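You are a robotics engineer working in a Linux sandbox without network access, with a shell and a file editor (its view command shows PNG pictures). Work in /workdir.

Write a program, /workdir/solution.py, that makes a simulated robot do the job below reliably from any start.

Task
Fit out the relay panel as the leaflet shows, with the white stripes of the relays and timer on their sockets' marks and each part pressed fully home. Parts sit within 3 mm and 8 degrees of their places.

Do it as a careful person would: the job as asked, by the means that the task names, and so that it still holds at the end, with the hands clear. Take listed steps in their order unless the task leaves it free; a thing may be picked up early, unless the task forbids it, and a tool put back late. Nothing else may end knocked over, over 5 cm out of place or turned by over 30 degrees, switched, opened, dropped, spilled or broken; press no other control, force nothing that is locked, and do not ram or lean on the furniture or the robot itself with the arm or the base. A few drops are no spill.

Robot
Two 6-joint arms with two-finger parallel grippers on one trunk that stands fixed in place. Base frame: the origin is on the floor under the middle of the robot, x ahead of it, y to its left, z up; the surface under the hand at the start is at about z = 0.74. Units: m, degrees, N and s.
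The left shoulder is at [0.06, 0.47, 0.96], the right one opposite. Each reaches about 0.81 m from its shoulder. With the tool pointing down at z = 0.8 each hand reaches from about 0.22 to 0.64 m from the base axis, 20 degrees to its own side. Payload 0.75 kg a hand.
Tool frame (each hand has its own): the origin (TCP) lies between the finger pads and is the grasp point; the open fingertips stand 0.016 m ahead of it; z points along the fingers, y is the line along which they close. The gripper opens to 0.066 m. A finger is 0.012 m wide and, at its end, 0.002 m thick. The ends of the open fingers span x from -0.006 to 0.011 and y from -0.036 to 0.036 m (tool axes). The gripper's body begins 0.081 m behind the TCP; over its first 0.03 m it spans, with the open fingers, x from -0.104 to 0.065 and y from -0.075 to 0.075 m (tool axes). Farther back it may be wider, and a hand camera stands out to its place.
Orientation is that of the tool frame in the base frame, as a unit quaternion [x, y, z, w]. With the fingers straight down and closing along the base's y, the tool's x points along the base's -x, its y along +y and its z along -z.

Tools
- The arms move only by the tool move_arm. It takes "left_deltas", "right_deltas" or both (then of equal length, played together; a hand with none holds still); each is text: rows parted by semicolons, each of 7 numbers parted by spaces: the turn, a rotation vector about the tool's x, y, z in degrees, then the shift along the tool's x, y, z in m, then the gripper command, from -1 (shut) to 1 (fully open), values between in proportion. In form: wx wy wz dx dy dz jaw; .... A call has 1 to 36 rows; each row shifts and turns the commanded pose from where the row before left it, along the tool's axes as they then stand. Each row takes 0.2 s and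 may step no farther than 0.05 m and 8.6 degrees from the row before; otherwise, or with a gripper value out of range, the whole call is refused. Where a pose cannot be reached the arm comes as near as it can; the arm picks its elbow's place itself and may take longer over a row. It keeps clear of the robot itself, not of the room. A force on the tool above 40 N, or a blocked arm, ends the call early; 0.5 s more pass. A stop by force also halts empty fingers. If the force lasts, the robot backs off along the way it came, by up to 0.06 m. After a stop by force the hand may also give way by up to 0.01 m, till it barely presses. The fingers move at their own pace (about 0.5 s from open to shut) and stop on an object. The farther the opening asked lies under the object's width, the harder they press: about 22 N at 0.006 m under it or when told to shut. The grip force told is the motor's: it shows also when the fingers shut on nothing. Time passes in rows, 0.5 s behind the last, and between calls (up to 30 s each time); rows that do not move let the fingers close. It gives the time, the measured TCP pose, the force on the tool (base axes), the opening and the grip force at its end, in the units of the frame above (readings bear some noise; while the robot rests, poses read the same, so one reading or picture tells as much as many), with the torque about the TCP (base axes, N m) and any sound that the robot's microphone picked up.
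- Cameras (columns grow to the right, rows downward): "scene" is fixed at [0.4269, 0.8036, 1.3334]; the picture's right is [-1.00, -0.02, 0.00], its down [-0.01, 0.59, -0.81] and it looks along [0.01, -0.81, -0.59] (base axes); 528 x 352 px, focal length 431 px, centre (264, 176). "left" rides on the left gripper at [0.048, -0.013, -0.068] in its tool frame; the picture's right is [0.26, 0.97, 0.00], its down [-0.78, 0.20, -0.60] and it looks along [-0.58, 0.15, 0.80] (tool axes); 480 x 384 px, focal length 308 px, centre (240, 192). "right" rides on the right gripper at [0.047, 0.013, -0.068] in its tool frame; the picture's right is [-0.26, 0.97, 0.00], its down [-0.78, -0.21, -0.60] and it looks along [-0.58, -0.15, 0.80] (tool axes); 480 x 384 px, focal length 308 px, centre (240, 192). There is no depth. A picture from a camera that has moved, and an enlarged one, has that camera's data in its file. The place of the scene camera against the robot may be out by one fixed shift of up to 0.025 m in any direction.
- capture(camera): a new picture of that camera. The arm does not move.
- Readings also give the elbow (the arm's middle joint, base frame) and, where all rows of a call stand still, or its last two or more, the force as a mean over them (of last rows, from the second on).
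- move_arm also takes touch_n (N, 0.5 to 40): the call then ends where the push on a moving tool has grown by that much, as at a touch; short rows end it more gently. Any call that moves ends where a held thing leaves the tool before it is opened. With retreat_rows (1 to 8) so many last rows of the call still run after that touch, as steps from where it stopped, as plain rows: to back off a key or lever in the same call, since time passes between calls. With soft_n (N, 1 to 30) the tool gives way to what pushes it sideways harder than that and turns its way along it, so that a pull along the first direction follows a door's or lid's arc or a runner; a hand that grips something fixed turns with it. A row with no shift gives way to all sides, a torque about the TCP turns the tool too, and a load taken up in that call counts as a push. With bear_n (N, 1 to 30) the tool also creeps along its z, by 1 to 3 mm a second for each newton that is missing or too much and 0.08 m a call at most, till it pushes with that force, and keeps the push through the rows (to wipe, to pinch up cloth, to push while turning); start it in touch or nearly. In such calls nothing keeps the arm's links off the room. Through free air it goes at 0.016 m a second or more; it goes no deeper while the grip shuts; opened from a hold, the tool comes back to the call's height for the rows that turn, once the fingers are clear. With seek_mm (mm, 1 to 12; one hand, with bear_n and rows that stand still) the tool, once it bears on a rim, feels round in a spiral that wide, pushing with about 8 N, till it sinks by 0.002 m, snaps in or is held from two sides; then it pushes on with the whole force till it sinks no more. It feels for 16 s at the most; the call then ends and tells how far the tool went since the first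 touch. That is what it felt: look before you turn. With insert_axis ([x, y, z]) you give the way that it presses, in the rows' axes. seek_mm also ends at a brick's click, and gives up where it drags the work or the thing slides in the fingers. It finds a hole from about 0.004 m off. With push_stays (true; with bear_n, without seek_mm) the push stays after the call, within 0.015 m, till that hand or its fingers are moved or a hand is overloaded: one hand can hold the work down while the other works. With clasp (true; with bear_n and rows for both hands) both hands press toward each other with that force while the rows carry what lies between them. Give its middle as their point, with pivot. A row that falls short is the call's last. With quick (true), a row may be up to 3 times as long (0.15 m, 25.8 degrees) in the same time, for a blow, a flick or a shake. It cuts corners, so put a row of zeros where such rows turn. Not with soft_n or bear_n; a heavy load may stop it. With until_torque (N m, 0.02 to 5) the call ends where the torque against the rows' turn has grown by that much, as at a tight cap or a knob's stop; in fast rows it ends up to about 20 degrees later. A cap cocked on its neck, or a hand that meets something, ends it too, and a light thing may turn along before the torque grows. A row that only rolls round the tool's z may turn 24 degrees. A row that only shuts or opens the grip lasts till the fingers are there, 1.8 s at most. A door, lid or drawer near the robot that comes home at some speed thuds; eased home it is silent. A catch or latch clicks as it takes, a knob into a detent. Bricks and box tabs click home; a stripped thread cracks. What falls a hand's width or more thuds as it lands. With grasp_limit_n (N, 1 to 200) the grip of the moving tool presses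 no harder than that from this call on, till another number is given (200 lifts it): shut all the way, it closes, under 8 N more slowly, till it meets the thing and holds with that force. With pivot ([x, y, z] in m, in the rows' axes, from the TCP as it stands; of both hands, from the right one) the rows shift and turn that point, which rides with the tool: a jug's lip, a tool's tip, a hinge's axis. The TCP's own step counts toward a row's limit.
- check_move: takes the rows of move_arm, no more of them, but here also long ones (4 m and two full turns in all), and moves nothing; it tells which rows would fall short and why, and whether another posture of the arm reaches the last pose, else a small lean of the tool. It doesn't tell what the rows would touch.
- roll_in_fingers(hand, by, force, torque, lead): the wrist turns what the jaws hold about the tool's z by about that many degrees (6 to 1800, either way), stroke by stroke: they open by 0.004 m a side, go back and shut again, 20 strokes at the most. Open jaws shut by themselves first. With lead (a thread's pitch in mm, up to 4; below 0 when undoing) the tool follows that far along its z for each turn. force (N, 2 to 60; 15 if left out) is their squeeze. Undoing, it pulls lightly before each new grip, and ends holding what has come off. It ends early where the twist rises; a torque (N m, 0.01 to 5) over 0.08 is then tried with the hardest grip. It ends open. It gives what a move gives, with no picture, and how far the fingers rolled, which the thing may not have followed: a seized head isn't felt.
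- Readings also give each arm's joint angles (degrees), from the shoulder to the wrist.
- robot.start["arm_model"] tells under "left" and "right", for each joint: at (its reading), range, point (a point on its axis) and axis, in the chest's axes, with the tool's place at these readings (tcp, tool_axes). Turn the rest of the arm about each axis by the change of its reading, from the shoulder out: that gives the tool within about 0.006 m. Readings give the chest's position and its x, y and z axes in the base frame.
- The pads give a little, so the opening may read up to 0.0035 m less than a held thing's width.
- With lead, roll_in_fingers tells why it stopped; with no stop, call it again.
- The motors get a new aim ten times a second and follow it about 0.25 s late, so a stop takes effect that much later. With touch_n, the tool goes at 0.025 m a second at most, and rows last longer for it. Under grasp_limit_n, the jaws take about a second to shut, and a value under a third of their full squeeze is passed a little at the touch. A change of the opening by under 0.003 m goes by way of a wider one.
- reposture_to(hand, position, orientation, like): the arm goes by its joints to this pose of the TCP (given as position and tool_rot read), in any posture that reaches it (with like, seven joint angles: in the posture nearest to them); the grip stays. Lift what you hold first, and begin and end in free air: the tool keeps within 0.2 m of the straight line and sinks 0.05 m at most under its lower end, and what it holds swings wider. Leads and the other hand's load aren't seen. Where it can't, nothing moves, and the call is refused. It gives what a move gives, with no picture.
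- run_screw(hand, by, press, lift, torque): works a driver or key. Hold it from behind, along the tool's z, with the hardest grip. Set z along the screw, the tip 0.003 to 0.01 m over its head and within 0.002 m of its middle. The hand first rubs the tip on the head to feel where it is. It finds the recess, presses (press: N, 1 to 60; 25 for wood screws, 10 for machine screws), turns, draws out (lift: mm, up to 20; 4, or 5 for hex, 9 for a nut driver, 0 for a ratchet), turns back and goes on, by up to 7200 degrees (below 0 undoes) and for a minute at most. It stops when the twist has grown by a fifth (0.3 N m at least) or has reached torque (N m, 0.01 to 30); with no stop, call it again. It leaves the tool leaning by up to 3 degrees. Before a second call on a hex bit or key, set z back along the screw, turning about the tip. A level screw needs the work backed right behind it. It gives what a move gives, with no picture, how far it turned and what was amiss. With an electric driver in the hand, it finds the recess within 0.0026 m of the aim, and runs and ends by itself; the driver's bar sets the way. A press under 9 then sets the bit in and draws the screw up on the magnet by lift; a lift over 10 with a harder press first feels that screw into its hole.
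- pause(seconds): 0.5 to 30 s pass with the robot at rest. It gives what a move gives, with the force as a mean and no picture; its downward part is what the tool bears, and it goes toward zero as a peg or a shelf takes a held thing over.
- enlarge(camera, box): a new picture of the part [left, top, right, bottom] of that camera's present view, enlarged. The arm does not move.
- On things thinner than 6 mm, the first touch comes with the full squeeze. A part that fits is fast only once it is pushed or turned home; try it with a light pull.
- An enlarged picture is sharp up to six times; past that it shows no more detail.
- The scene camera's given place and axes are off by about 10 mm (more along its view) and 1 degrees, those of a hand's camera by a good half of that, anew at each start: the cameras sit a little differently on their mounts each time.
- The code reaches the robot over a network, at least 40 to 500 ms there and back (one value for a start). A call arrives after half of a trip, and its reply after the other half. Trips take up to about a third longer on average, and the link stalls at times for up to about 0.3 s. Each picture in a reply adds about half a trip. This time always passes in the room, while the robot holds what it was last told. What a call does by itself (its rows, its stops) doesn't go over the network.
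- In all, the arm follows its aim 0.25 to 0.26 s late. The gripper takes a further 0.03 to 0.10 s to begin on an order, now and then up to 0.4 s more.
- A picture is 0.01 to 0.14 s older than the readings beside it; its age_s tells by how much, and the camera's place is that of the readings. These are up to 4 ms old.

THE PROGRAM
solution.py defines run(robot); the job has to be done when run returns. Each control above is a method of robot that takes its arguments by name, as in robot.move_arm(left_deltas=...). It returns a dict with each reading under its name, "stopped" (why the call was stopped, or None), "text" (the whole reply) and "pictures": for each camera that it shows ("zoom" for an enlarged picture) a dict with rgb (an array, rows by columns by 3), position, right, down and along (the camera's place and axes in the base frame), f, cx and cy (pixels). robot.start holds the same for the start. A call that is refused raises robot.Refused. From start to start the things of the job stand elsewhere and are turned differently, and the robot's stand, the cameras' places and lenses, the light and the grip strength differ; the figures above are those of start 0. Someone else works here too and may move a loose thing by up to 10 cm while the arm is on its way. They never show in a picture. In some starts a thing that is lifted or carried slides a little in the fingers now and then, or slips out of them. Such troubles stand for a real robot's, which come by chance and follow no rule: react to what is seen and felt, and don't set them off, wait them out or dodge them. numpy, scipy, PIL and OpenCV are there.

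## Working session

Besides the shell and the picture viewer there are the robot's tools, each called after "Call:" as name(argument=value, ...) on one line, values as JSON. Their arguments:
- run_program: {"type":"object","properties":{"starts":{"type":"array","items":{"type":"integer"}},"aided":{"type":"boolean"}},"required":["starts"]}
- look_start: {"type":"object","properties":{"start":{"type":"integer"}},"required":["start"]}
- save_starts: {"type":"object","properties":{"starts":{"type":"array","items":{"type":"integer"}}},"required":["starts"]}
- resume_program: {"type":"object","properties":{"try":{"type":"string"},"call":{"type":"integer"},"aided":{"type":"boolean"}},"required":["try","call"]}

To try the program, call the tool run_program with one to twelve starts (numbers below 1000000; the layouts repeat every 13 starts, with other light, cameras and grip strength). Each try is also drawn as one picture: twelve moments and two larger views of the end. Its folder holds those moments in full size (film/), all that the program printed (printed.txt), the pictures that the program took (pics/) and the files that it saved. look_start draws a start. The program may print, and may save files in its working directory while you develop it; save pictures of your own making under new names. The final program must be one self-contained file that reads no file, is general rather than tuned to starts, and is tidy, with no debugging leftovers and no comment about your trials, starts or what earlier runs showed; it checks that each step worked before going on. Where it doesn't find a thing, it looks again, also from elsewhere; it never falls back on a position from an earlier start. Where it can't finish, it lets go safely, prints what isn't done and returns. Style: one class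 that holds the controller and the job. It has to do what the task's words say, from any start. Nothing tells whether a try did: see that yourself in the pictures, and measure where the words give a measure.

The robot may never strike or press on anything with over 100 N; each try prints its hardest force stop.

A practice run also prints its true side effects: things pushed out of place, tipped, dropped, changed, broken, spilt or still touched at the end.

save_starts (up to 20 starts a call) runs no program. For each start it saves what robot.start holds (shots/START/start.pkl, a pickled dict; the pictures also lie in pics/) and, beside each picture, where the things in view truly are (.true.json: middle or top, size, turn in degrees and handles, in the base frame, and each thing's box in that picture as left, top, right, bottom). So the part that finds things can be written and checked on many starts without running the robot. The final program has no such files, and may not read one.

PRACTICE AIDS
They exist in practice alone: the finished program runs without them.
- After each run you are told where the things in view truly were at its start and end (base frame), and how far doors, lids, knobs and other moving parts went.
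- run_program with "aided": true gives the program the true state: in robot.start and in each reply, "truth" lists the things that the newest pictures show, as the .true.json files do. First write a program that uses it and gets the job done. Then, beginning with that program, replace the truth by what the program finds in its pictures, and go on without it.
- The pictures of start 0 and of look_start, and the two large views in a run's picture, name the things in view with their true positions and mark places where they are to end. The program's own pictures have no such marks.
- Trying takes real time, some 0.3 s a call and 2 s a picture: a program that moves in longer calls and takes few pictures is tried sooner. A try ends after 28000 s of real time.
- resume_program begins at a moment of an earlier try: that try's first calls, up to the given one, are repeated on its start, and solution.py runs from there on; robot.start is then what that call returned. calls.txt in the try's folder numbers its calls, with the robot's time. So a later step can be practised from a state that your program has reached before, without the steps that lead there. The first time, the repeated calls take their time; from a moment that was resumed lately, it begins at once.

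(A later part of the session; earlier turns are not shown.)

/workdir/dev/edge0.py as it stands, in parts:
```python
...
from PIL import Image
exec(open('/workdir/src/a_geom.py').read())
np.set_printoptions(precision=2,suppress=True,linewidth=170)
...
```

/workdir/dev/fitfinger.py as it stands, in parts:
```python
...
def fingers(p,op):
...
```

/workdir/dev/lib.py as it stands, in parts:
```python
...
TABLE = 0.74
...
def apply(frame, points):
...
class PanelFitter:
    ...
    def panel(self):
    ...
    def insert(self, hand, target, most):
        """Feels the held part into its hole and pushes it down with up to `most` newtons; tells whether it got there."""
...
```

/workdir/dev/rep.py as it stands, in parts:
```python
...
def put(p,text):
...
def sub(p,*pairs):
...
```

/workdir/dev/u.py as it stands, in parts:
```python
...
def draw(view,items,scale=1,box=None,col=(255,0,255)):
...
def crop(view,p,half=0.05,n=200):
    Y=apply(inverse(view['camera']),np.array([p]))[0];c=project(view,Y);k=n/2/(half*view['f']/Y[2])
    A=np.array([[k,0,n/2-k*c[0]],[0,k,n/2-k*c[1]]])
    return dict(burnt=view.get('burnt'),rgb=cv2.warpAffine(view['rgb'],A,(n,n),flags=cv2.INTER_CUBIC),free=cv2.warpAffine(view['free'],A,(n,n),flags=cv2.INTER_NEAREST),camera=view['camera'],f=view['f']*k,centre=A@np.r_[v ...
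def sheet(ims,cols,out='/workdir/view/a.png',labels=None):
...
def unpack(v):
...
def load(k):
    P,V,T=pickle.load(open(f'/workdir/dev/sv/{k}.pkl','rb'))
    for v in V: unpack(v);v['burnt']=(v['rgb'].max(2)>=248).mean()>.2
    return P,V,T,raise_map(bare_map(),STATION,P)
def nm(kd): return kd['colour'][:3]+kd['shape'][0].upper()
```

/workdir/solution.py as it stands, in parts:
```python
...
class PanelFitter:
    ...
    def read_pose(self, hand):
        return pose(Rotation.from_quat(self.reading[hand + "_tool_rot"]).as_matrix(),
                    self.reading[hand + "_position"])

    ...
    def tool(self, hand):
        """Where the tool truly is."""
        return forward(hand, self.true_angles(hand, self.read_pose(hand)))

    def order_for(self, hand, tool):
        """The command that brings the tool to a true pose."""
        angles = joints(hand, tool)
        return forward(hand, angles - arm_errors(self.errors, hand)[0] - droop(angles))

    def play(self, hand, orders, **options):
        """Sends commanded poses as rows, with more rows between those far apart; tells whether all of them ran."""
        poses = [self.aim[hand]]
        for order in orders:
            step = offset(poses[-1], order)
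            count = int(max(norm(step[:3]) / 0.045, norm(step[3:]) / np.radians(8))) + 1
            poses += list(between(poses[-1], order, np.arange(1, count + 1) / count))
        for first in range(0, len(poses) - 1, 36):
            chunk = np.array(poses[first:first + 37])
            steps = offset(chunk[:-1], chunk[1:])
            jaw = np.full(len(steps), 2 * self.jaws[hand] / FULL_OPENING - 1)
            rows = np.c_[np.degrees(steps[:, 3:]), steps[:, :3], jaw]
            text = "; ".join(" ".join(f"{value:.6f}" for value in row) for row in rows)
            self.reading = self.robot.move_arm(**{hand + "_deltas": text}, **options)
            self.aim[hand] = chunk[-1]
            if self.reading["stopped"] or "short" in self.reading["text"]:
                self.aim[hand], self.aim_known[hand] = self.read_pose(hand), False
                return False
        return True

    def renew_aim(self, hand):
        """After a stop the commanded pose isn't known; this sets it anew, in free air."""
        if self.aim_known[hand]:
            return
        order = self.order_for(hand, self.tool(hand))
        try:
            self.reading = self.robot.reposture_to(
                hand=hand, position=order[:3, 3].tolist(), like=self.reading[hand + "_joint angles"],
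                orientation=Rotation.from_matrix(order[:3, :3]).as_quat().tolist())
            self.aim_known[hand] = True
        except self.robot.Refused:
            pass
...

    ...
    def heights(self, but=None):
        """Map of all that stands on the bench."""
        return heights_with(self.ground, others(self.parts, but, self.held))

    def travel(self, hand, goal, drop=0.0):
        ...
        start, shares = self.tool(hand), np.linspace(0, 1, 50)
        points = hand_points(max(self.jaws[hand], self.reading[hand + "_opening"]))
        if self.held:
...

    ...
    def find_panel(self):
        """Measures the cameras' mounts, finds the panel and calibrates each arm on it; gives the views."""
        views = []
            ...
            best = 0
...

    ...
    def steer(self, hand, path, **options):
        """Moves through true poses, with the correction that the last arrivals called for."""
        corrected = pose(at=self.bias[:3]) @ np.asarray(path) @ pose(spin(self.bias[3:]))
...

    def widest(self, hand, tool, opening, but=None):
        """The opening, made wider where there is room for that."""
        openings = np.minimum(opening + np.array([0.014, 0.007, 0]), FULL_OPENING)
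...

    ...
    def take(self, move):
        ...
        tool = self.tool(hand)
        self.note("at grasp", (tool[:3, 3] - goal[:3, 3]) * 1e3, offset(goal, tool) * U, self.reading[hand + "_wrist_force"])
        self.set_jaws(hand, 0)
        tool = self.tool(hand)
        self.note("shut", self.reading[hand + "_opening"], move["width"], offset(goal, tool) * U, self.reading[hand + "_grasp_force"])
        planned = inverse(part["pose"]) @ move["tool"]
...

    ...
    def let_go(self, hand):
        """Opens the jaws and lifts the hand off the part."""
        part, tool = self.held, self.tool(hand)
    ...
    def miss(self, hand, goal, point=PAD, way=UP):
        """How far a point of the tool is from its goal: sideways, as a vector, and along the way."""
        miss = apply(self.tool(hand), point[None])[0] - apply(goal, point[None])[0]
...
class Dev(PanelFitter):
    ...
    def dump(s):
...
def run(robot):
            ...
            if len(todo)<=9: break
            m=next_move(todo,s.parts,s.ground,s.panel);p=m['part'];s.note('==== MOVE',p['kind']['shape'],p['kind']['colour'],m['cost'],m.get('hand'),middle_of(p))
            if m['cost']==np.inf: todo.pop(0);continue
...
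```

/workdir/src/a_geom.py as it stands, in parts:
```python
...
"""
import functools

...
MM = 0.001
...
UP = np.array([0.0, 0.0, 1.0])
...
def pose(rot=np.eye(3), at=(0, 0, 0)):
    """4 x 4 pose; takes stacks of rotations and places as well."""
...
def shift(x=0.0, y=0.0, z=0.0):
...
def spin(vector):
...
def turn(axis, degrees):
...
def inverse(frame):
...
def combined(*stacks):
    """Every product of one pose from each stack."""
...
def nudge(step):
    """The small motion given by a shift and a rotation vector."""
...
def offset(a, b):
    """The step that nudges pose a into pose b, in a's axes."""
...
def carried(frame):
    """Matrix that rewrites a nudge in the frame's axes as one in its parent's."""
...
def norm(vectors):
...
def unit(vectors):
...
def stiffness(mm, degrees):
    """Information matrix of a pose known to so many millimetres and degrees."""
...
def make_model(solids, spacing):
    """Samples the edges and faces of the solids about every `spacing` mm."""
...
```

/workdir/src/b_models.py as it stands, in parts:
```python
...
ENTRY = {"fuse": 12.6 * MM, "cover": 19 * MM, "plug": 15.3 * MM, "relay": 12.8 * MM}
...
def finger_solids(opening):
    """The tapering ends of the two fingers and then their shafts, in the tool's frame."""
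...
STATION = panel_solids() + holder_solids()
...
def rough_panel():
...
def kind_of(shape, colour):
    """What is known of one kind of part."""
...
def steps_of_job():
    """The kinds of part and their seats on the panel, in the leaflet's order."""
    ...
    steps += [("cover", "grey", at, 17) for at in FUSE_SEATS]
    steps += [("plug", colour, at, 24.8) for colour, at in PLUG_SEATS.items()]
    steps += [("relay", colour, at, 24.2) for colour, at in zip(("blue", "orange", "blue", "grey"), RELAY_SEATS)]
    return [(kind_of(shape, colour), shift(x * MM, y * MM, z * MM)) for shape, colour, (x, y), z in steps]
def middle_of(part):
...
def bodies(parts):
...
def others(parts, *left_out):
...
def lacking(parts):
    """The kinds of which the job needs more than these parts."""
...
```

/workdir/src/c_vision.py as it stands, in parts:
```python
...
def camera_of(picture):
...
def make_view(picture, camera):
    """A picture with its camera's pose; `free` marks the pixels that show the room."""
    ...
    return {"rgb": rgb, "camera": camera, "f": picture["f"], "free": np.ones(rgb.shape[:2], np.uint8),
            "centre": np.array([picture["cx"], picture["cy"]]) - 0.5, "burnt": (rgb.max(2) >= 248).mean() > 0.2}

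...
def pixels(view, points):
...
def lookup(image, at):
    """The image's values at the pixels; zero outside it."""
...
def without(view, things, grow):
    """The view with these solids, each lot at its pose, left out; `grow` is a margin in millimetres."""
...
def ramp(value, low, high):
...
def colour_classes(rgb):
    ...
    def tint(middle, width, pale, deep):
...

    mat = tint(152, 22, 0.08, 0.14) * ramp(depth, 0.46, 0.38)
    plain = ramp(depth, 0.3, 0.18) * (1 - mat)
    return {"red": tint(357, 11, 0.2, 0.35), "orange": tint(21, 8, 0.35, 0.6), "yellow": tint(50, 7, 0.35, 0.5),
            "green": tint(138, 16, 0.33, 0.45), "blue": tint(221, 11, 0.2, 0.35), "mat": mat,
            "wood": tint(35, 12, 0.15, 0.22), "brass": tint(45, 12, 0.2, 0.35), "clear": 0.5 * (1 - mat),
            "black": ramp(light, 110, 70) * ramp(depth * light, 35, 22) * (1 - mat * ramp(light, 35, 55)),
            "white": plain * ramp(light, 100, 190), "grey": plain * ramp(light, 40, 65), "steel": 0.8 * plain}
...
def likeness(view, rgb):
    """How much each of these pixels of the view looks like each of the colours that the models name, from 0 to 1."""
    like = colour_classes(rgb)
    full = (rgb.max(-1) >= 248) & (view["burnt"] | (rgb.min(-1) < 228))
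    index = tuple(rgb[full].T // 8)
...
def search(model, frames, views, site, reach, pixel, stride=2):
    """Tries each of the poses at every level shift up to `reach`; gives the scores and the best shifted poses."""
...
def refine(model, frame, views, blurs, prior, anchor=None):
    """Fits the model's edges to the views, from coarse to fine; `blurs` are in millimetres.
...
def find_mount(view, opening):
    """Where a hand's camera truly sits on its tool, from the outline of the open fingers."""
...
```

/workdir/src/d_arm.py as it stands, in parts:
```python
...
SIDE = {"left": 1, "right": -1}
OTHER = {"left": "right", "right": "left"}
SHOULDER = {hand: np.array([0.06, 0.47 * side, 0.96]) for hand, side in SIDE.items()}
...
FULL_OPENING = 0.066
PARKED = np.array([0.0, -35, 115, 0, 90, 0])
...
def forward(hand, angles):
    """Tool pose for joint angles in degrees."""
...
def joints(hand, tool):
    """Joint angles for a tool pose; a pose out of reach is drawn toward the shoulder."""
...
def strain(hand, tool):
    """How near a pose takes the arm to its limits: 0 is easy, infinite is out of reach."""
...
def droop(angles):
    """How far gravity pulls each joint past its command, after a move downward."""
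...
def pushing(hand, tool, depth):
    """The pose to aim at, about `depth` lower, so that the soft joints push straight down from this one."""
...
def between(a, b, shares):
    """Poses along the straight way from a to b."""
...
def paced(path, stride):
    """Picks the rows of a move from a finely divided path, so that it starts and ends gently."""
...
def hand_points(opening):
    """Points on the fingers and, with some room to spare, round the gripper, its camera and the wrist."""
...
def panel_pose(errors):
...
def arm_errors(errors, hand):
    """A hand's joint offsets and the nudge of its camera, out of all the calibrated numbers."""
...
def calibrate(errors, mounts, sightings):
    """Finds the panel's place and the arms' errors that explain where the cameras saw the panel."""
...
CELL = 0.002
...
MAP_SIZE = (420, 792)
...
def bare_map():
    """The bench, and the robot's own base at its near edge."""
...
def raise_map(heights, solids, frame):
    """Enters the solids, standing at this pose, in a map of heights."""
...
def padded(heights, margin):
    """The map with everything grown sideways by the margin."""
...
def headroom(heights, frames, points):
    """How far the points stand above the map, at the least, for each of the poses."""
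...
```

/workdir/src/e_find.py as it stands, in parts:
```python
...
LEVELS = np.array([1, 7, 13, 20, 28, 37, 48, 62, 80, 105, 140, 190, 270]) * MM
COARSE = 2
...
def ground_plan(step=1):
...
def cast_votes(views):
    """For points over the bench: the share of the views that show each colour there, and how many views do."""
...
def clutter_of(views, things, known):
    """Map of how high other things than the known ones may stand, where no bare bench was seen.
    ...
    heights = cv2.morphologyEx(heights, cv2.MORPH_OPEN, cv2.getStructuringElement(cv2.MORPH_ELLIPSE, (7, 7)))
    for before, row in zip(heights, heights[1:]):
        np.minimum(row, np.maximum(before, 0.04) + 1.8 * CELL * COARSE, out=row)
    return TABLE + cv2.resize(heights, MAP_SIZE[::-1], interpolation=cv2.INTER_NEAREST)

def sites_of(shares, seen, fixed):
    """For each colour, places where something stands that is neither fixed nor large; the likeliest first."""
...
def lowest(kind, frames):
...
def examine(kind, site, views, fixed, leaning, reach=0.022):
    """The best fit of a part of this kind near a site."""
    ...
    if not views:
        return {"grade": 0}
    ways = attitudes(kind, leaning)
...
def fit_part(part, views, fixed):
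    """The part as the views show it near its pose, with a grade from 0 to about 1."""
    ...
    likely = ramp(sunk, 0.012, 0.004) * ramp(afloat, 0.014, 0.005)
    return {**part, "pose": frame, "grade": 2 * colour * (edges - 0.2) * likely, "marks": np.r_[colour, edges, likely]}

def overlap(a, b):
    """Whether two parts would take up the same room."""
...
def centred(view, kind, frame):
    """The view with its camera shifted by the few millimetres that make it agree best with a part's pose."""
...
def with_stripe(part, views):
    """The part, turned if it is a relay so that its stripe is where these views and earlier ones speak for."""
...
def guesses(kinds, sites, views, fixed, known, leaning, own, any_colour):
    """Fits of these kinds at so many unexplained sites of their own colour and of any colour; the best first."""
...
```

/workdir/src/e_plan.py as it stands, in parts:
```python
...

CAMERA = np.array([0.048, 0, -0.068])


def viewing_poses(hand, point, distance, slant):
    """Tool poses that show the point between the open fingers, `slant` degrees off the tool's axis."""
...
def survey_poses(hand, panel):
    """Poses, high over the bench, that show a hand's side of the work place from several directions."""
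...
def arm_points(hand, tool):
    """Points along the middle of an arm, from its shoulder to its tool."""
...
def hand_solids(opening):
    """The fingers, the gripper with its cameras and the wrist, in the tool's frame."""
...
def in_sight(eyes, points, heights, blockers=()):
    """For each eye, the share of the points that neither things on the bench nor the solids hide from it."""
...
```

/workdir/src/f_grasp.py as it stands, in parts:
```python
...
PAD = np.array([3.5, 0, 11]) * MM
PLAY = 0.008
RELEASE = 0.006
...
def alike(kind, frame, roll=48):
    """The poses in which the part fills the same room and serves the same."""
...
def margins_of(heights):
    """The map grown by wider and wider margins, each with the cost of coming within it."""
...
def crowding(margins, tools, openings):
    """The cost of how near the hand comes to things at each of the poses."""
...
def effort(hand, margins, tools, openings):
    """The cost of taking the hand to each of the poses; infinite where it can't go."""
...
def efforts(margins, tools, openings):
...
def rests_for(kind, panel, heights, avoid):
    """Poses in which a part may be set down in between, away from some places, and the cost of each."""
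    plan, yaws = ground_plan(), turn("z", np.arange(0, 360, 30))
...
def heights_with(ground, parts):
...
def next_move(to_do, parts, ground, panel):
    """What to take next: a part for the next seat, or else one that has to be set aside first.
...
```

View /workdir/view/b.png

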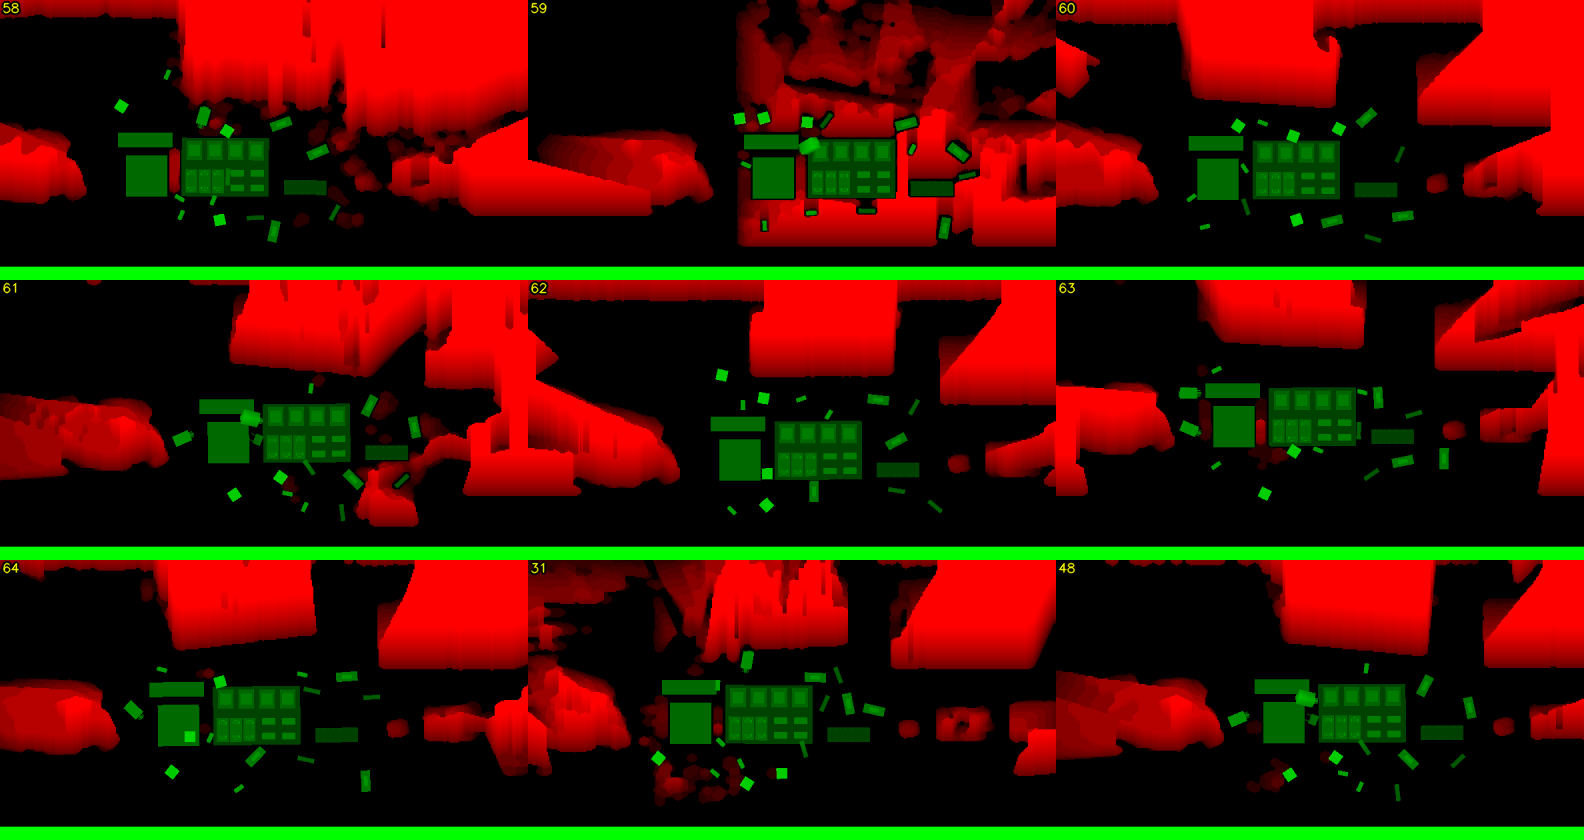

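```bash
cd /workdir && python3 - <<'E'
exec(open('/workdir/dev/u.py').read())
ims=[];L=[]
rp=rough_panel();W=rp['spots'][(rp['colours']=='white')&(rp['spot_normals'][:,2]>.9)]
ring=np.array([(x,y,0) for x in (-.13,-.11,.11,.13) for y in np.arange(-.25,.15,.01)])
for k in '26 27 28 29 31 32 33 35 39 40 48 54 55 56 57 58 59 60 61 62 63 64'.split():
    P,V,T,fx=load(k);o=k
    for h in SIDE:
        def med(pts):
            c=np.concatenate([lookup(v['rgb'],pixels(v,apply(P,pts)))[lookup(v['free'],pixels(v,apply(P,pts)))>0] for v in V if v['hand']==h]).astype(float)
            return np.median(c[:,1]),np.median(c[:,0]/(c[:,1]+1e-3)),np.median(c[:,2]/(c[:,1]+1e-3))
        o+=' | white %3d %.2f %.2f mat %3d %.2f %.2f'%(*med(W),*med(ring))
    print(o)
    if k in('58','59','61','31'):
        for i in ((8,22) if k!='31' else (7,12)): ims.append(cv2.resize(V[i]['rgb'],(360,288)));L.append(k)
sheet(ims,4,labels=L)
E
```

```text
26 | white 195 1.04 0.91 mat 170 0.88 0.86 | white 226 1.02 0.93 mat 194 0.88 0.87
27 | white 180 1.06 0.91 mat 154 0.88 0.86 | white 177 1.05 0.93 mat 140 0.87 0.88
28 | white 216 1.00 0.94 mat 180 0.85 0.89 | white 216 1.03 0.91 mat 196 0.87 0.85
29 | white 180 1.05 0.94 mat 151 0.87 0.89 | white 171 1.02 0.95 mat 144 0.84 0.90
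31 | white 255 1.00 1.00 mat 254 0.94 0.90 | white 224 0.97 0.93 mat 179 0.81 0.87
32 | white 181 1.02 0.95 mat 138 0.85 0.90 | white 180 1.02 0.92 mat 144 0.85 0.88
33 | white 228 1.00 0.95 mat 205 0.85 0.90 | white 215 1.00 0.95 mat 168 0.84 0.90
35 | white 209 0.97 0.97 mat 179 0.81 0.92 | white 226 0.97 0.97 mat 182 0.82 0.92
39 | white 188 1.00 0.94 mat 154 0.83 0.89 | white 172 1.01 0.92 mat 139 0.84 0.87
40 | white 203 1.00 0.96 mat 161 0.84 0.92 | white 176 0.99 0.97 mat 142 0.83 0.92
48 | white 187 1.05 0.92 mat 148 0.87 0.88 | white 173 0.99 0.97 mat 143 0.83 0.92
54 | white 183 1.04 0.93 mat 148 0.88 0.88 | white 226 1.04 0.93 mat 175 0.89 0.88
55 | white 216 1.00 0.94 mat 171 0.84 0.89 | white 195 1.01 0.93 mat 156 0.85 0.88
56 | white 190 1.01 0.97 mat 147 0.85 0.93 | white 209 0.98 0.97 mat 161 0.82 0.93
57 | white 221 0.98 0.95 mat 178 0.82 0.90 | white 223 1.00 0.93 mat 176 0.84 0.88
58 | white 220 1.01 0.93 mat 166 0.87 0.87 | white 223 1.00 0.94 mat 182 0.86 0.88
59 | white 150 1.07 0.90 mat 122 0.90 0.85 | white 204 1.11 0.88 mat 158 0.94 0.83
60 | white 160 1.03 0.93 mat 123 0.85 0.89 | white 164 1.03 0.93 mat 126 0.86 0.89
61 | white 233 1.01 0.95 mat 187 0.86 0.90 | white 194 1.07 0.93 mat 166 0.91 0.87
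62 | white 225 1.01 0.92 mat 180 0.85 0.87 | white 212 0.99 0.93 mat 167 0.83 0.88
63 | white 178 1.04 0.91 mat 145 0.87 0.87 | white 188 1.01 0.97 mat 148 0.84 0.92
64 | white 207 1.02 0.91 mat 168 0.86 0.86 | white 207 0.99 0.94 mat 161 0.83 0.89
```

View /workdir/view/a.png

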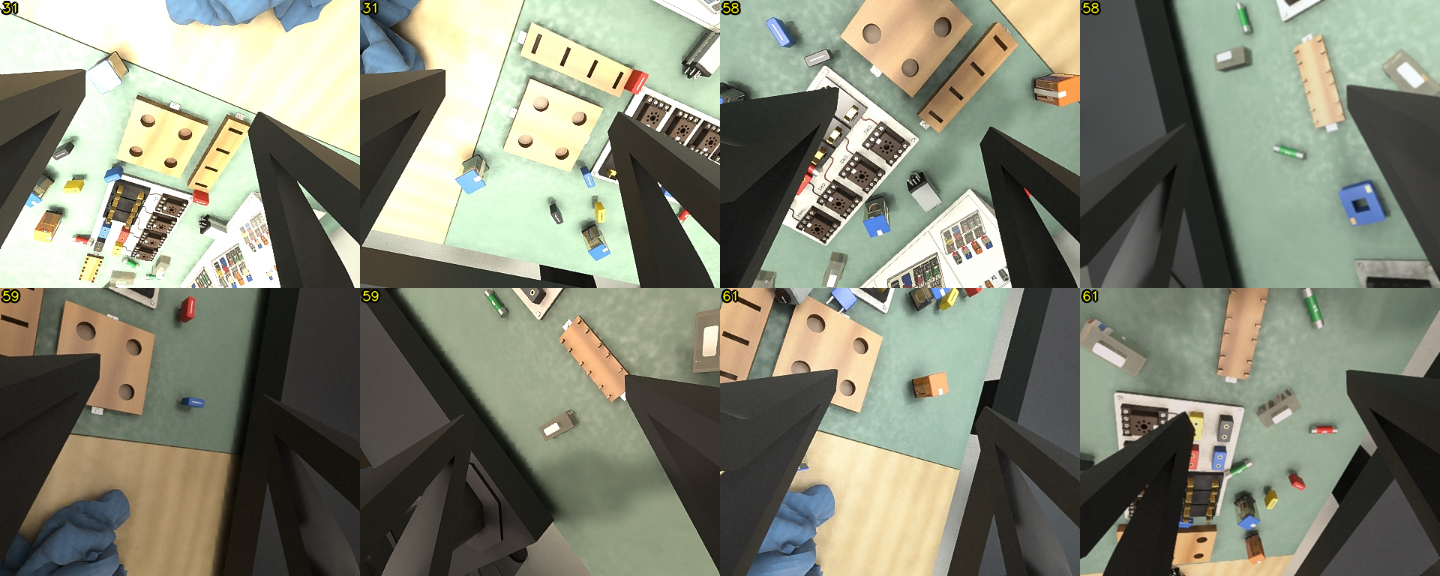

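```bash
cd /workdir && python3 - <<'E'
import sys;sys.path.insert(0,'dev')
from rep import *
sub('c_vision.py','like = colour_classes(rgb)\n','like = colour_classes(rgb * view["balance"])\n','''"burnt": (rgb.max(2) >= 248).mean() > 0.2}''','''"burnt": (rgb.max(2) >= 248).mean() > 0.2,
            "balance": np.ones(3, np.float32)}''','mat = tint(152, 22, 0.08, 0.14)','mat = tint(154, 26, 0.06, 0.11)')
put('c_vision.py','''
def balance_of(views, panel):
    """The gains that take the colour cast out of a camera, judged by the mat round the panel."""
    mat = apply(panel, np.array([(x, y, 0) for x in (-0.13, -0.11, 0.11, 0.13) for y in np.arange(-0.25, 0.15, 0.01)]))
    colours = np.concatenate([lookup(view["rgb"] * view["free"][..., None], pixels(view, mat)) for view in views])
    colours = colours[(colours.min(1) > 40) & (colours.max(1) < 248)]
    return np.float32([0.82, 1, 0.93] / np.median(colours / colours[:, 1:2], 0) if len(colours) > 30 else [1, 1, 1])
''')
sub('/workdir/dev/u.py',"    return P,V,T,raise","    for h in SIDE:\n        W=[v for v in V if v['hand']==h];b=balance_of(W,P)\n        for v in W: v['balance']=b\n    return P,V,T,raise","dict(burnt=","dict(balance=view.get('balance'),burnt=")
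sub('e_find.py','''    for before, row in zip(heights''','''    heights *= cv2.dilate(heights, np.ones((7, 7))) > 0.015
    for before, row in zip(heights''')
E
python3 dev/t_clut.py a 39 40 54 55 56 57 & python3 dev/t_clut.py b 58 59 61 63 31 48; wait; python3 - <<'E'
exec(open('/workdir/dev/u.py').read())
for k in ('58','59'):
    P,V,T,fx=load(k);print([int(np.percentile(np.abs(cv2.Sobel(v['rgb'][...,1],cv2.CV_32F,1,0)),99.9)/8) for v in V])
E
```

```text
39 8s bluR:0.79/0.72 oraR:0.73/0.75 bluR:0.79/0.73 greF:0.70/0.66 greF:0.64/0.71 redF:0.85/0.73 yelP:0.76/0.74 blaP:0.59/0.74
40 7s bluR:0.59/0.68 oraR:0.84/0.76 bluR:0.73/0.74 greF:0.63/0.62 greF:0.46/0.65 redF:0.80/0.71 blaP:0.67/0.74
54 6s bluR:0.74/0.74 oraR:0.83/0.81 bluR:0.78/0.76 greR:0.74/0.79 greF:0.79/0.77 greF:0.79/0.76 yelP:0.81/0.80
55 7s bluR:0.70/0.76 bluR:0.73/0.77 greF:0.67/0.74 greF:0.73/0.73 redF:0.84/0.73 yelP:0.83/0.79 bluP:0.80/0.74 blaP:0.61/0.81
56 5s bluR:0.70/0.78 oraR:0.72/0.79 greR:0.76/0.80 greF:0.78/0.76 greF:0.83/0.78
57 7s oraR:0.72/0.76 bluR:0.82/0.73 greR:0.73/0.64 greF:0.68/0.73 greF:0.74/0.74 yelP:0.65/0.76 bluP:0.85/0.63 blaP:0.33/0.77
58 7s bluR:0.74/0.71 oraR:0.83/0.80 bluR:0.83/0.75 greR:0.84/0.71 greF:0.49/0.63 greF:0.61/0.70 yelP:0.63/0.77 blaP:0.55/0.78
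59 8s bluR:0.84/0.77 bluR:0.83/0.77 greF:0.69/0.70 greF:0.62/0.75 redF:0.65/0.66 yelP:0.82/0.79
61 9s bluR:0.72/0.77 oraR:0.71/0.80 greF:0.71/0.70 greF:0.67/0.71 greC:0.83/0.66 yelP:0.57/0.76 blaP:0.66/0.78
63 7s oraR:0.83/0.73 bluR:0.81/0.75 greF:0.70/0.70 blaP:0.65/0.77
31 12s bluR:0.79/0.81 oraR:0.65/0.78 bluR:0.83/0.78 greR:0.76/0.69 greF:0.59/0.68 greF:0.71/0.74 yelP:0.68/0.77 blaP:0.18/0.79
48 7s bluR:0.76/0.78 oraR:0.78/0.79 greF:0.84/0.76 greF:0.81/0.77 yelP:0.70/0.75 blaP:0.84/0.80
[102, 96, 90, 99, 101, 90, 100, 84, 98, 86, 99, 92, 86, 97, 58, 65, 57, 60, 57, 45, 52, 53, 35, 51, 55, 53, 58, 58, 51]
[61, 61, 61, 62, 56, 68, 43, 71, 53, 62, 57, 57, 73, 59, 64, 95, 110, 108, 105, 100, 93, 69, 72, 106, 93, 95, 109, 92, 108]
```

View /workdir/view/b.png

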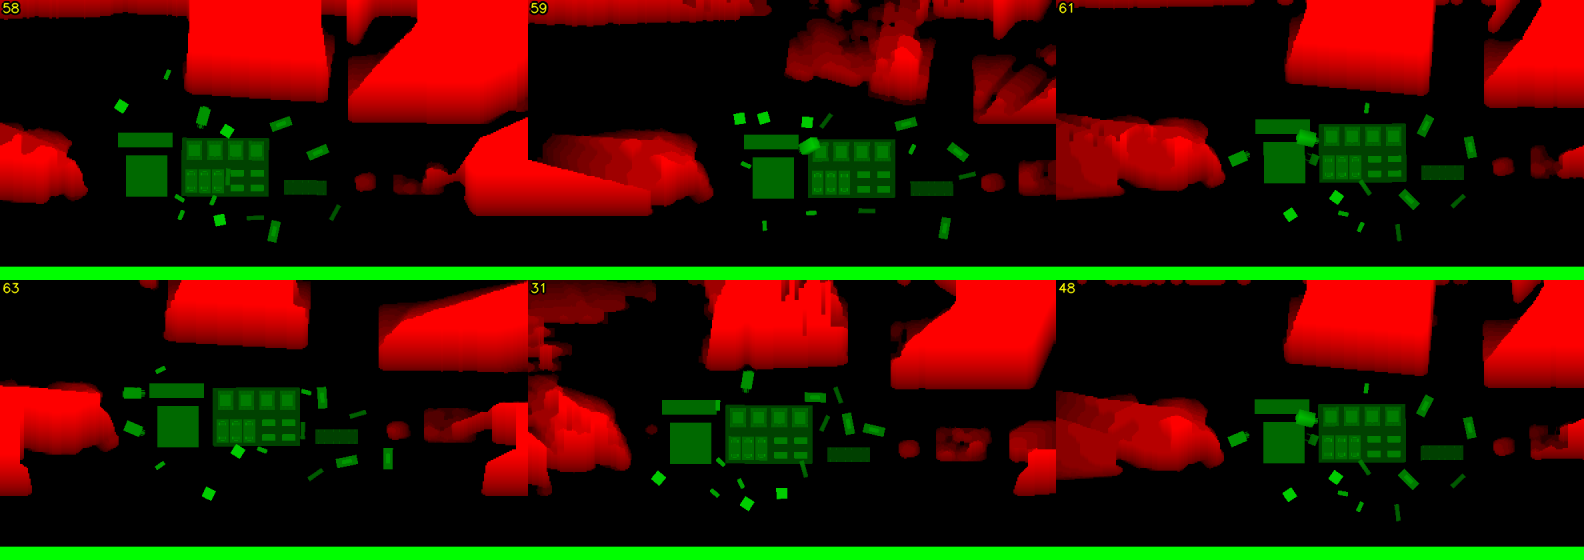

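```bash
cd /workdir && python3 - <<'E'
exec(open('/workdir/dev/u.py').read())
for k in ('59','58','31','27','40'):
    P,V,T,fx=load(k);c=[t['centre'] for t in T if t['name']=='leaflet']
    if not c: continue
    c=max(c,key=lambda c:c[1])
    for name,pts in (('leaf',np.array([np.array(c)+[-.03,y,-.06] for y in np.linspace(-.15,.15,30)])),('wood',np.array([[x,y,TABLE] for x in (.3,.33,.7,.74) for y in P[1,3]+np.linspace(.42,.5,6)]))):
      o=k+' '+name
      for h in SIDE:
        C=np.concatenate([(lookup(v['rgb'],pixels(v,pts))*v['balance'])[lookup(v['free'],pixels(v,pts))>0] for v in V if v['hand']==h])
        if len(C):
            hsv=cv2.cvtColor(C[None].astype(np.float32),cv2.COLOR_RGB2HSV)[0];o+=' | '+' '.join(str(np.percentile(hsv[:,i],[20,50,80]).round(2 if i==1 else 0)) for i in range(3))
      print(o)
E
```

```text
59 leaf | [ 51. 124. 178.] [0.04 0.06 0.14] [ 86. 127. 187.] | [ 50. 135. 184.] [0.06 0.11 0.22] [ 98. 165. 249.]
59 wood | [42. 44. 45.] [0.24 0.27 0.28] [149. 157. 168.] | [46. 46. 47.] [0.26 0.29 0.31] [187. 197. 204.]
58 leaf | [ 67. 127. 204.] [0.05 0.08 0.52] [135. 182. 245.] | [ 61. 117. 202.] [0.05 0.09 0.26] [139. 184. 240.]
58 wood | [46. 51. 56.] [0.18 0.24 0.26] [211. 220. 236.] | [39. 45. 47.] [0.26 0.28 0.3 ] [200. 217. 225.]
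31 leaf | [ 89. 212. 213.] [0.14 0.16 0.17] [230. 276. 280.] | [ 76. 205. 236.] [0.04 0.06 0.48] [150. 192. 264.]
31 wood | [141. 175. 198.] [0.08 0.08 0.12] [254. 255. 263.] | [44. 46. 47.] [0.24 0.26 0.26] [227. 234. 239.]
27 leaf | [ 55. 139. 169.] [0.03 0.04 0.17] [128. 193. 226.] | [ 58. 120. 165.] [0.03 0.06 0.38] [104. 136. 208.]
27 wood | [41. 43. 46.] [0.24 0.26 0.28] [192. 206. 233.] | [42. 43. 43.] [0.27 0.28 0.29] [174. 179. 183.]
40 leaf | [ 53. 114. 146.] [0.03 0.07 0.34] [119. 164. 242.] | [ 55.  94. 141.] [0.03 0.07 0.32] [105. 133. 201.]
40 wood | [42. 43. 43.] [0.25 0.27 0.28] [200. 205. 223.] | [42. 43. 44.] [0.27 0.28 0.29] [168. 174. 177.]
```

```bash
cd /workdir && python3 - <<'E'
import sys;sys.path.insert(0,'dev')
from rep import *
sub('c_vision.py','mat = tint(154, 26, 0.06, 0.11) * ramp(depth, 0.46, 0.38)','mat = tint(158, 24, 0.07, 0.12) * ramp(depth, 0.46, 0.38) * ramp(light, 30, 50)','[0.82, 1, 0.93]','[0.84, 1, 0.945]','tint(35, 12, 0.15, 0.22)','tint(37, 13, 0.13, 0.2)','(1 - mat * ramp(light, 35, 55))','(1 - mat)')
E
python3 dev/t_clut.py a 39 40 54 55 56 57 60 62 & python3 dev/t_clut.py b 58 59 61 63 31 64; wait
```

```text
58 8s bluR:0.75/0.71 greF:0.53/0.63 greF:0.65/0.69 yelP:0.65/0.77 blaP:0.58/0.78
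59 7s greF:0.73/0.70 greF:0.70/0.75 redF:0.69/0.66 yelP:0.83/0.78
61 8s bluR:0.72/0.77 oraR:0.75/0.80 greF:0.74/0.70 greF:0.71/0.71 yelP:0.53/0.71 blaP:0.72/0.78
63 7s oraR:0.85/0.73 greF:0.74/0.70 blaP:0.63/0.76
31 7s bluR:0.83/0.81 oraR:0.67/0.78 bluR:0.81/0.76 greR:0.85/0.69 greF:0.66/0.68 greF:0.78/0.74 yelP:0.72/0.77 blaP:0.22/0.79
64 6s bluR:0.81/0.78 greF:0.81/0.76 greF:0.71/0.74 blaP:0.38/0.81
39 7s bluR:0.82/0.72 oraR:0.71/0.73 bluR:0.81/0.73 greF:0.72/0.66 greF:0.66/0.70 yelP:0.78/0.74 blaP:0.61/0.74
40 7s bluR:0.59/0.67 bluR:0.79/0.74 greF:0.56/0.57 greF:0.51/0.65 blaP:0.69/0.74
54 5s bluR:0.78/0.74 bluR:0.82/0.76 greF:0.82/0.77 yelP:0.82/0.80
55 6s bluR:0.74/0.76 bluR:0.77/0.77 greF:0.71/0.72 greF:0.66/0.68 bluP:0.79/0.74 blaP:0.57/0.81
56 5s bluR:0.74/0.78 oraR:0.75/0.79 greF:0.83/0.76
57 7s oraR:0.73/0.76 bluR:0.84/0.73 greR:0.80/0.64 greF:0.74/0.72 greF:0.81/0.73 yelP:0.69/0.76 blaP:0.33/0.77
60 5s greR:0.81/0.75 greF:0.73/0.72 greF:0.73/0.70
62 6s bluR:0.85/0.78 greR:0.70/0.77 greF:0.81/0.76 greF:0.76/0.73 blaP:0.62/0.79
```

View /workdir/view/b.png

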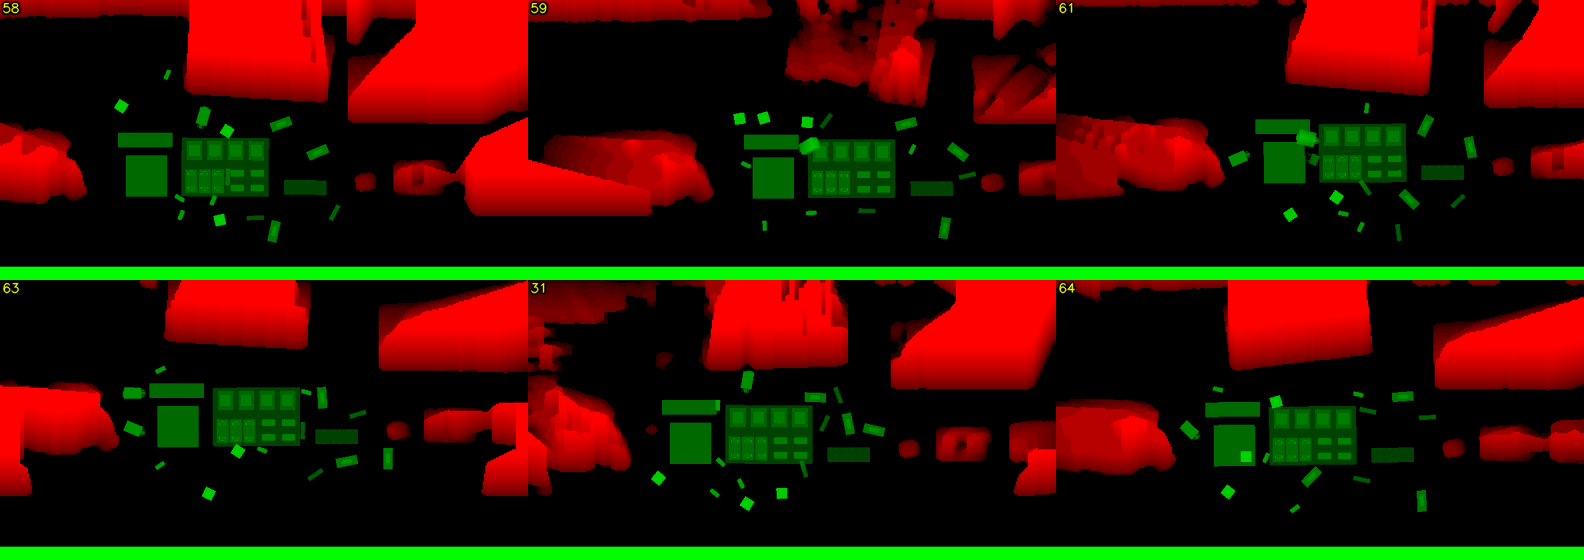

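```bash
cd /workdir && cp src/g_control.py dev/g_old.py && python3 - <<'E'
import sys;sys.path.insert(0,'dev')
from rep import *
sub('c_vision.py','ramp(light, 110, 70)','ramp(light, 140, 80)')
sub('e_find.py','''    for before, row in zip(heights, heights[1:]):
        np.minimum(row, np.maximum(before, 0.04) + 1.8 * CELL * COARSE, out=row)
''','''    for before, row, x in zip(heights, heights[1:], ground_plan(COARSE)[:, 0, 0]):
        sloping = np.minimum(np.maximum(before, 0.04) + 1.8 * CELL * COARSE, LEVELS[-1])
        row[:] = np.where((x > 0.68) & (before > 0.02), sloping, np.minimum(row, sloping))
''','''    return {**part, "pose": frame, "grade": 2 * colour * (edges - 0.2) * likely, "marks": np.r_[colour, edges, likely]}''','''    return {**part, "pose": frame, "grade": 2 * colour * (edges - 0.2) * likely, "outline": edges * likely}''',
'return {"grade": 0}','return {"grade": 0, "outline": 0}')
put('e_find.py','''
def spotted(part, view):
    """The part's pose, shifted across the line of sight to where this view shows it, and how well it does."""
    kind, axes = part["kind"], carried(pose((inverse(view["camera"]) @ part["pose"])[:3, :3]))
    prior = axes.T @ stiffness((3, 3, 0.05), (0.03, 0.03, 0.3)) @ axes
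    frame = refine(kind["rough"], part["pose"], [view], (3, 2, 1.2, 0.6), prior)[0]
    return frame, refine(kind["rough"], frame, [view], (0.8, 0.6), stiffness(0.3, 0.5))[2]

def off_seat(part, seated):
    """How far a part is from a seat: sideways, upward and in degrees."""
    miss, shape = middle_of(part) - middle_of(seated), part["kind"]["shape"]
    along, _, upright = (part["pose"][:3, :3] * seated["pose"][:3, :3]).sum(0)
    level = min(along if shape == "relay" else abs(along), 1 if shape == "fuse" else upright, 1)
    return norm(miss[:2]), miss[2], np.degrees(np.arccos(max(level, -1)))

def entered(part, seated):
    """Whether a part stands in this seat so that pressing will take it home."""
    aside, height, degrees = off_seat(part, seated)
    return part["kind"] is seated["kind"] and aside < 0.005 and degrees < 14 and height < 0.0095
''')
sub('b_models.py','at, 24.8)','at, 25.3)','at, 24.2) for colour','at, 24.9) for colour')
put('e_plan.py','''
def arms_apart(hand, tools, other):
    """For each pose of a hand, how near the middle of its arm comes to that of the other arm."""
    return norm(arm_points(hand, tools)[:, :, None] - arm_points(OTHER[hand], other)).min((1, 2))

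def lookout(hand, now, points, heights, clutter, shun, elevation, distances, busy=None):
    """The cost of the best pose from which a hand's camera sees the points, and that pose.

    It looks from another side than the eyes in `shun`. `busy` is the other hand's pose and opening, if that stays.
    """
    site = points.mean(0)
    tools = np.concatenate([viewing_poses(hand, site, distance, 21) for distance in distances])
    eyes = apply(tools, CAMERA[None])[:, 0]
    lines = unit(eyes - site)
    costs = (norm(eyes - site) + np.abs(np.degrees(np.arcsin(lines[:, 2])) - elevation) / 60
             + 0.3 * strain(hand, tools) + np.abs(joints(hand, tools) - joints(hand, now)).max(-1) / 500)
    for eye in shun:
        costs += ramp(lines @ unit(eye - site), 0.5, 1) ** 2
    if busy:
        costs[arms_apart(hand, tools, busy[0]) < 0.21] = np.inf
    index = np.argsort(costs)[:min(np.isfinite(costs).sum(), 600)]
    blanket = padded(np.maximum(heights, clutter).clip(TABLE + 0.055), 0.03)
    index = index[headroom(blanket, tools[index], hand_points(FULL_OPENING)[::3]) > 0.04]
    if not len(index):
        return np.inf, None
    blockers = [apply(busy[0], rings) for rings, _ in hand_solids(busy[1])] if busy else ()
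    costs = costs[index] - 2.5 * in_sight(eyes[index], points, heights, blockers)
    return costs.min(), tools[index[costs.argmin()]]
''')
put('f_grasp.py','''
def press_plan(part, margins):
    """The hand and the pose with which the shut fingertips best press on the middle of a part's top."""
    top = middle_of(part) + UP * (part["kind"]["fine"]["corners"][:, 2].max() - part["kind"]["middle"][2])
    heading = np.degrees(np.arctan2(part["pose"][1, 0], part["pose"][0, 0]))
    tools = combined(pose(at=top), turn("z", heading + np.arange(0, 360, 15)), turn("y", np.arange(120, 241, 5)),
                     pose(at=-TIP))
    costs = efforts(margins, tools, 0)
    hand, best = np.unravel_index(costs.argmin(), costs.shape)
    if costs[hand, best] == np.inf:
        raise RuntimeError("no finger reaches the part's top")
    return list(SIDE)[hand], tools[best]
''')
sub('f_grasp.py','PLAY = 0.008','TIP = np.array([3.5, 0, 16]) * MM\nPLAY = 0.008')
E
cat > src/g_control.py <<'E'


# ---------------------------------------------------------------- the controller and the job

class PanelFitter:
    """Drives the two arms and fits out the panel. A step that goes wrong raises RuntimeError and is tried anew."""

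    def __init__(self, robot):
        self.robot = robot
        self.reading = robot.start
        self.aim = {hand: self.read_pose(hand) for hand in SIDE}
        self.aim_known = {hand: False for hand in SIDE}
        self.bias = {hand: np.zeros(6) for hand in SIDE}
        self.jaws = {hand: FULL_OPENING for hand in SIDE}
        self.mounts = {hand: inverse(self.aim[hand]) @ camera_of(robot.start["pictures"][hand]) for hand in SIDE}
        self.balance = {hand: np.ones(3, np.float32) for hand in SIDE}
        self.errors = np.zeros(27)
        self.sightings = {hand: [] for hand in SIDE}
        self.station = make_model(STATION, 3)
        self.fixed = bare_map()
        self.clutter = np.full(MAP_SIZE, TABLE + 0.2, np.float32)
        self.parts = []
        self.held = None
        self.at_work = None

    # ------------------------------------------------------------ what is known

    @property
    def panel(self):
        return panel_pose(self.errors)

    def read_pose(self, hand):
        return pose(Rotation.from_quat(self.reading[hand + "_tool_rot"]).as_matrix(),
                    self.reading[hand + "_position"])

    def opening(self, hand):
        return self.reading[hand + "_opening"]

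    def snapped(self):
        return "snap" in str(self.reading.get("heard"))

    def true_pose(self, hand, told):
        return forward(hand, joints(hand, told) + arm_errors(self.errors, hand)[0])

    def tool(self, hand):
        """Where the tool truly is."""
        return self.true_pose(hand, self.read_pose(hand))

    def heights(self, but=None):
        """Map of all that stands on the bench."""
        return heights_with(np.maximum(self.fixed, self.clutter), others(self.parts, but, self.held))

    # ------------------------------------------------------------ moving

    def order_for(self, hand, tool):
        """The command that brings the tool to a true pose."""
        angles = joints(hand, tool)
        return forward(hand, angles - arm_errors(self.errors, hand)[0] - droop(angles))

    def play(self, hand, orders, **options):
        """Sends commanded poses as rows, with more rows between those far apart; tells whether all of them ran."""
        poses = [self.aim[hand]]
        for order in orders:
            step = offset(poses[-1], order)
            count = int(max(norm(step[:3]) / 0.045, norm(step[3:]) / np.radians(8))) + 1
            poses += list(between(poses[-1], order, np.arange(1, count + 1) / count))
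        for first in range(0, len(poses) - 1, 36):
            chunk = np.array(poses[first:first + 37])
            steps = offset(chunk[:-1], chunk[1:])
            jaw = np.full(len(steps), 2 * self.jaws[hand] / FULL_OPENING - 1)
            rows = np.c_[np.degrees(steps[:, 3:]), steps[:, :3], jaw]
            text = "; ".join(" ".join(f"{value:.6f}" for value in row) for row in rows)
            self.reading = self.robot.move_arm(**{hand + "_deltas": text}, **options)
            self.aim[hand] = chunk[-1]
            if self.reading["stopped"] or "short" in self.reading["text"] or options:
                self.aim[hand], self.aim_known[hand] = self.read_pose(hand), False
                return False
        return True

    def renew_aim(self, hand):
        """After a stop the commanded pose is known but roughly; this sets it anew, in free air."""
        if self.aim_known[hand]:
            return
        order = self.order_for(hand, self.tool(hand))
        with contextlib.suppress(self.robot.Refused):
            self.reading = self.robot.reposture_to(
                hand=hand, position=order[:3, 3].tolist(), like=self.reading[hand + "_joint angles"],
                orientation=Rotation.from_matrix(order[:3, :3]).as_quat().tolist())
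            self.aim[hand], self.aim_known[hand] = order, True

    def set_jaws(self, hand, opening):
        if opening != self.jaws[hand]:
            self.jaws[hand] = opening
            self.play(hand, [self.aim[hand]] * 3)

    def steer(self, hand, path):
        """Moves through true poses, with the correction that the last arrivals called for."""
        bias = self.bias[hand]
        if not self.play(hand, self.order_for(hand, pose(at=bias[:3]) @ np.asarray(path) @ pose(spin(bias[3:])))):
            raise RuntimeError(self.reading["stopped"] or "the arm fell short")

    def way_to(self, hand, goal):
        """The path to a true pose: up as far as needed, across by the joints, and down."""
        start, shares = self.tool(hand), np.linspace(0, 1, 50)
        points = hand_points(max(self.jaws[hand], self.opening(hand)))
        if self.held and hand == self.at_work:
            points = np.vstack([points, apply(self.held["in_hand"], self.held["kind"]["rough"]["points"])])
        first, last = joints(hand, np.array([start, goal]))
        across = forward(hand, first + (last - first) * shares[:, None])
        heights = self.heights().clip(TABLE + (0.055 if lacking(self.parts) else 0))
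        across = shift(z=max(0.035 - headroom(padded(heights, 0.016), across, points).min(), 0)) @ across
        return np.concatenate([between(start, across[0], shares), across, between(across[-1], goal, shares)])

    def travel(self, hand, goal, make_room=True):
        """Takes the tool to a true pose. If the other arm is in the way, the one that is not at work draws back."""
        self.renew_aim(hand)
        other, path = OTHER[hand], self.way_to(hand, goal)
        apart = arms_apart(hand, path[55:], self.tool(other)).min()
        if make_room and apart < (0.17 if other == self.at_work else 0.24):
            self.park(hand if other == self.at_work else other)
            path = self.way_to(hand, goal)
        self.bias[hand] = np.zeros(6)
        self.steer(hand, [*paced(path, 0.04), goal])

    def park(self, hand):
        if np.abs(joints(hand, self.aim[hand]) - PARKED)[:3].max() > 10:
            self.travel(hand, forward(hand, PARKED), False)

    def rise(self, hand):
        """Lifts the hand, at first in the plane of its fingers; tells whether it could."""
        way = finger_plane(self.tool(hand))
        steps = np.outer([4, 10, 20, 25, 25], way) + np.outer([12, 16, 20, 30, 50], UP)
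        return self.play(hand, pose(at=steps * MM) @ self.aim[hand])

    def miss(self, hand, goal, point=PAD, way=UP):
        """How far a point of the tool is from its goal: sideways, as a vector, and along the way."""
        miss = apply(self.tool(hand), point[None])[0] - apply(goal, point[None])[0]
        return miss - way * (miss @ way), miss @ way

    def settle(self, hand, goal, within, tries, point=PAD, way=UP):
        """Corrects the command, step by step, till a point of the tool rests at its goal or below it."""
        for attempt in range(tries):
            aside, height = self.miss(hand, goal, point, way)
            askew = offset(goal, self.tool(hand))[3:]
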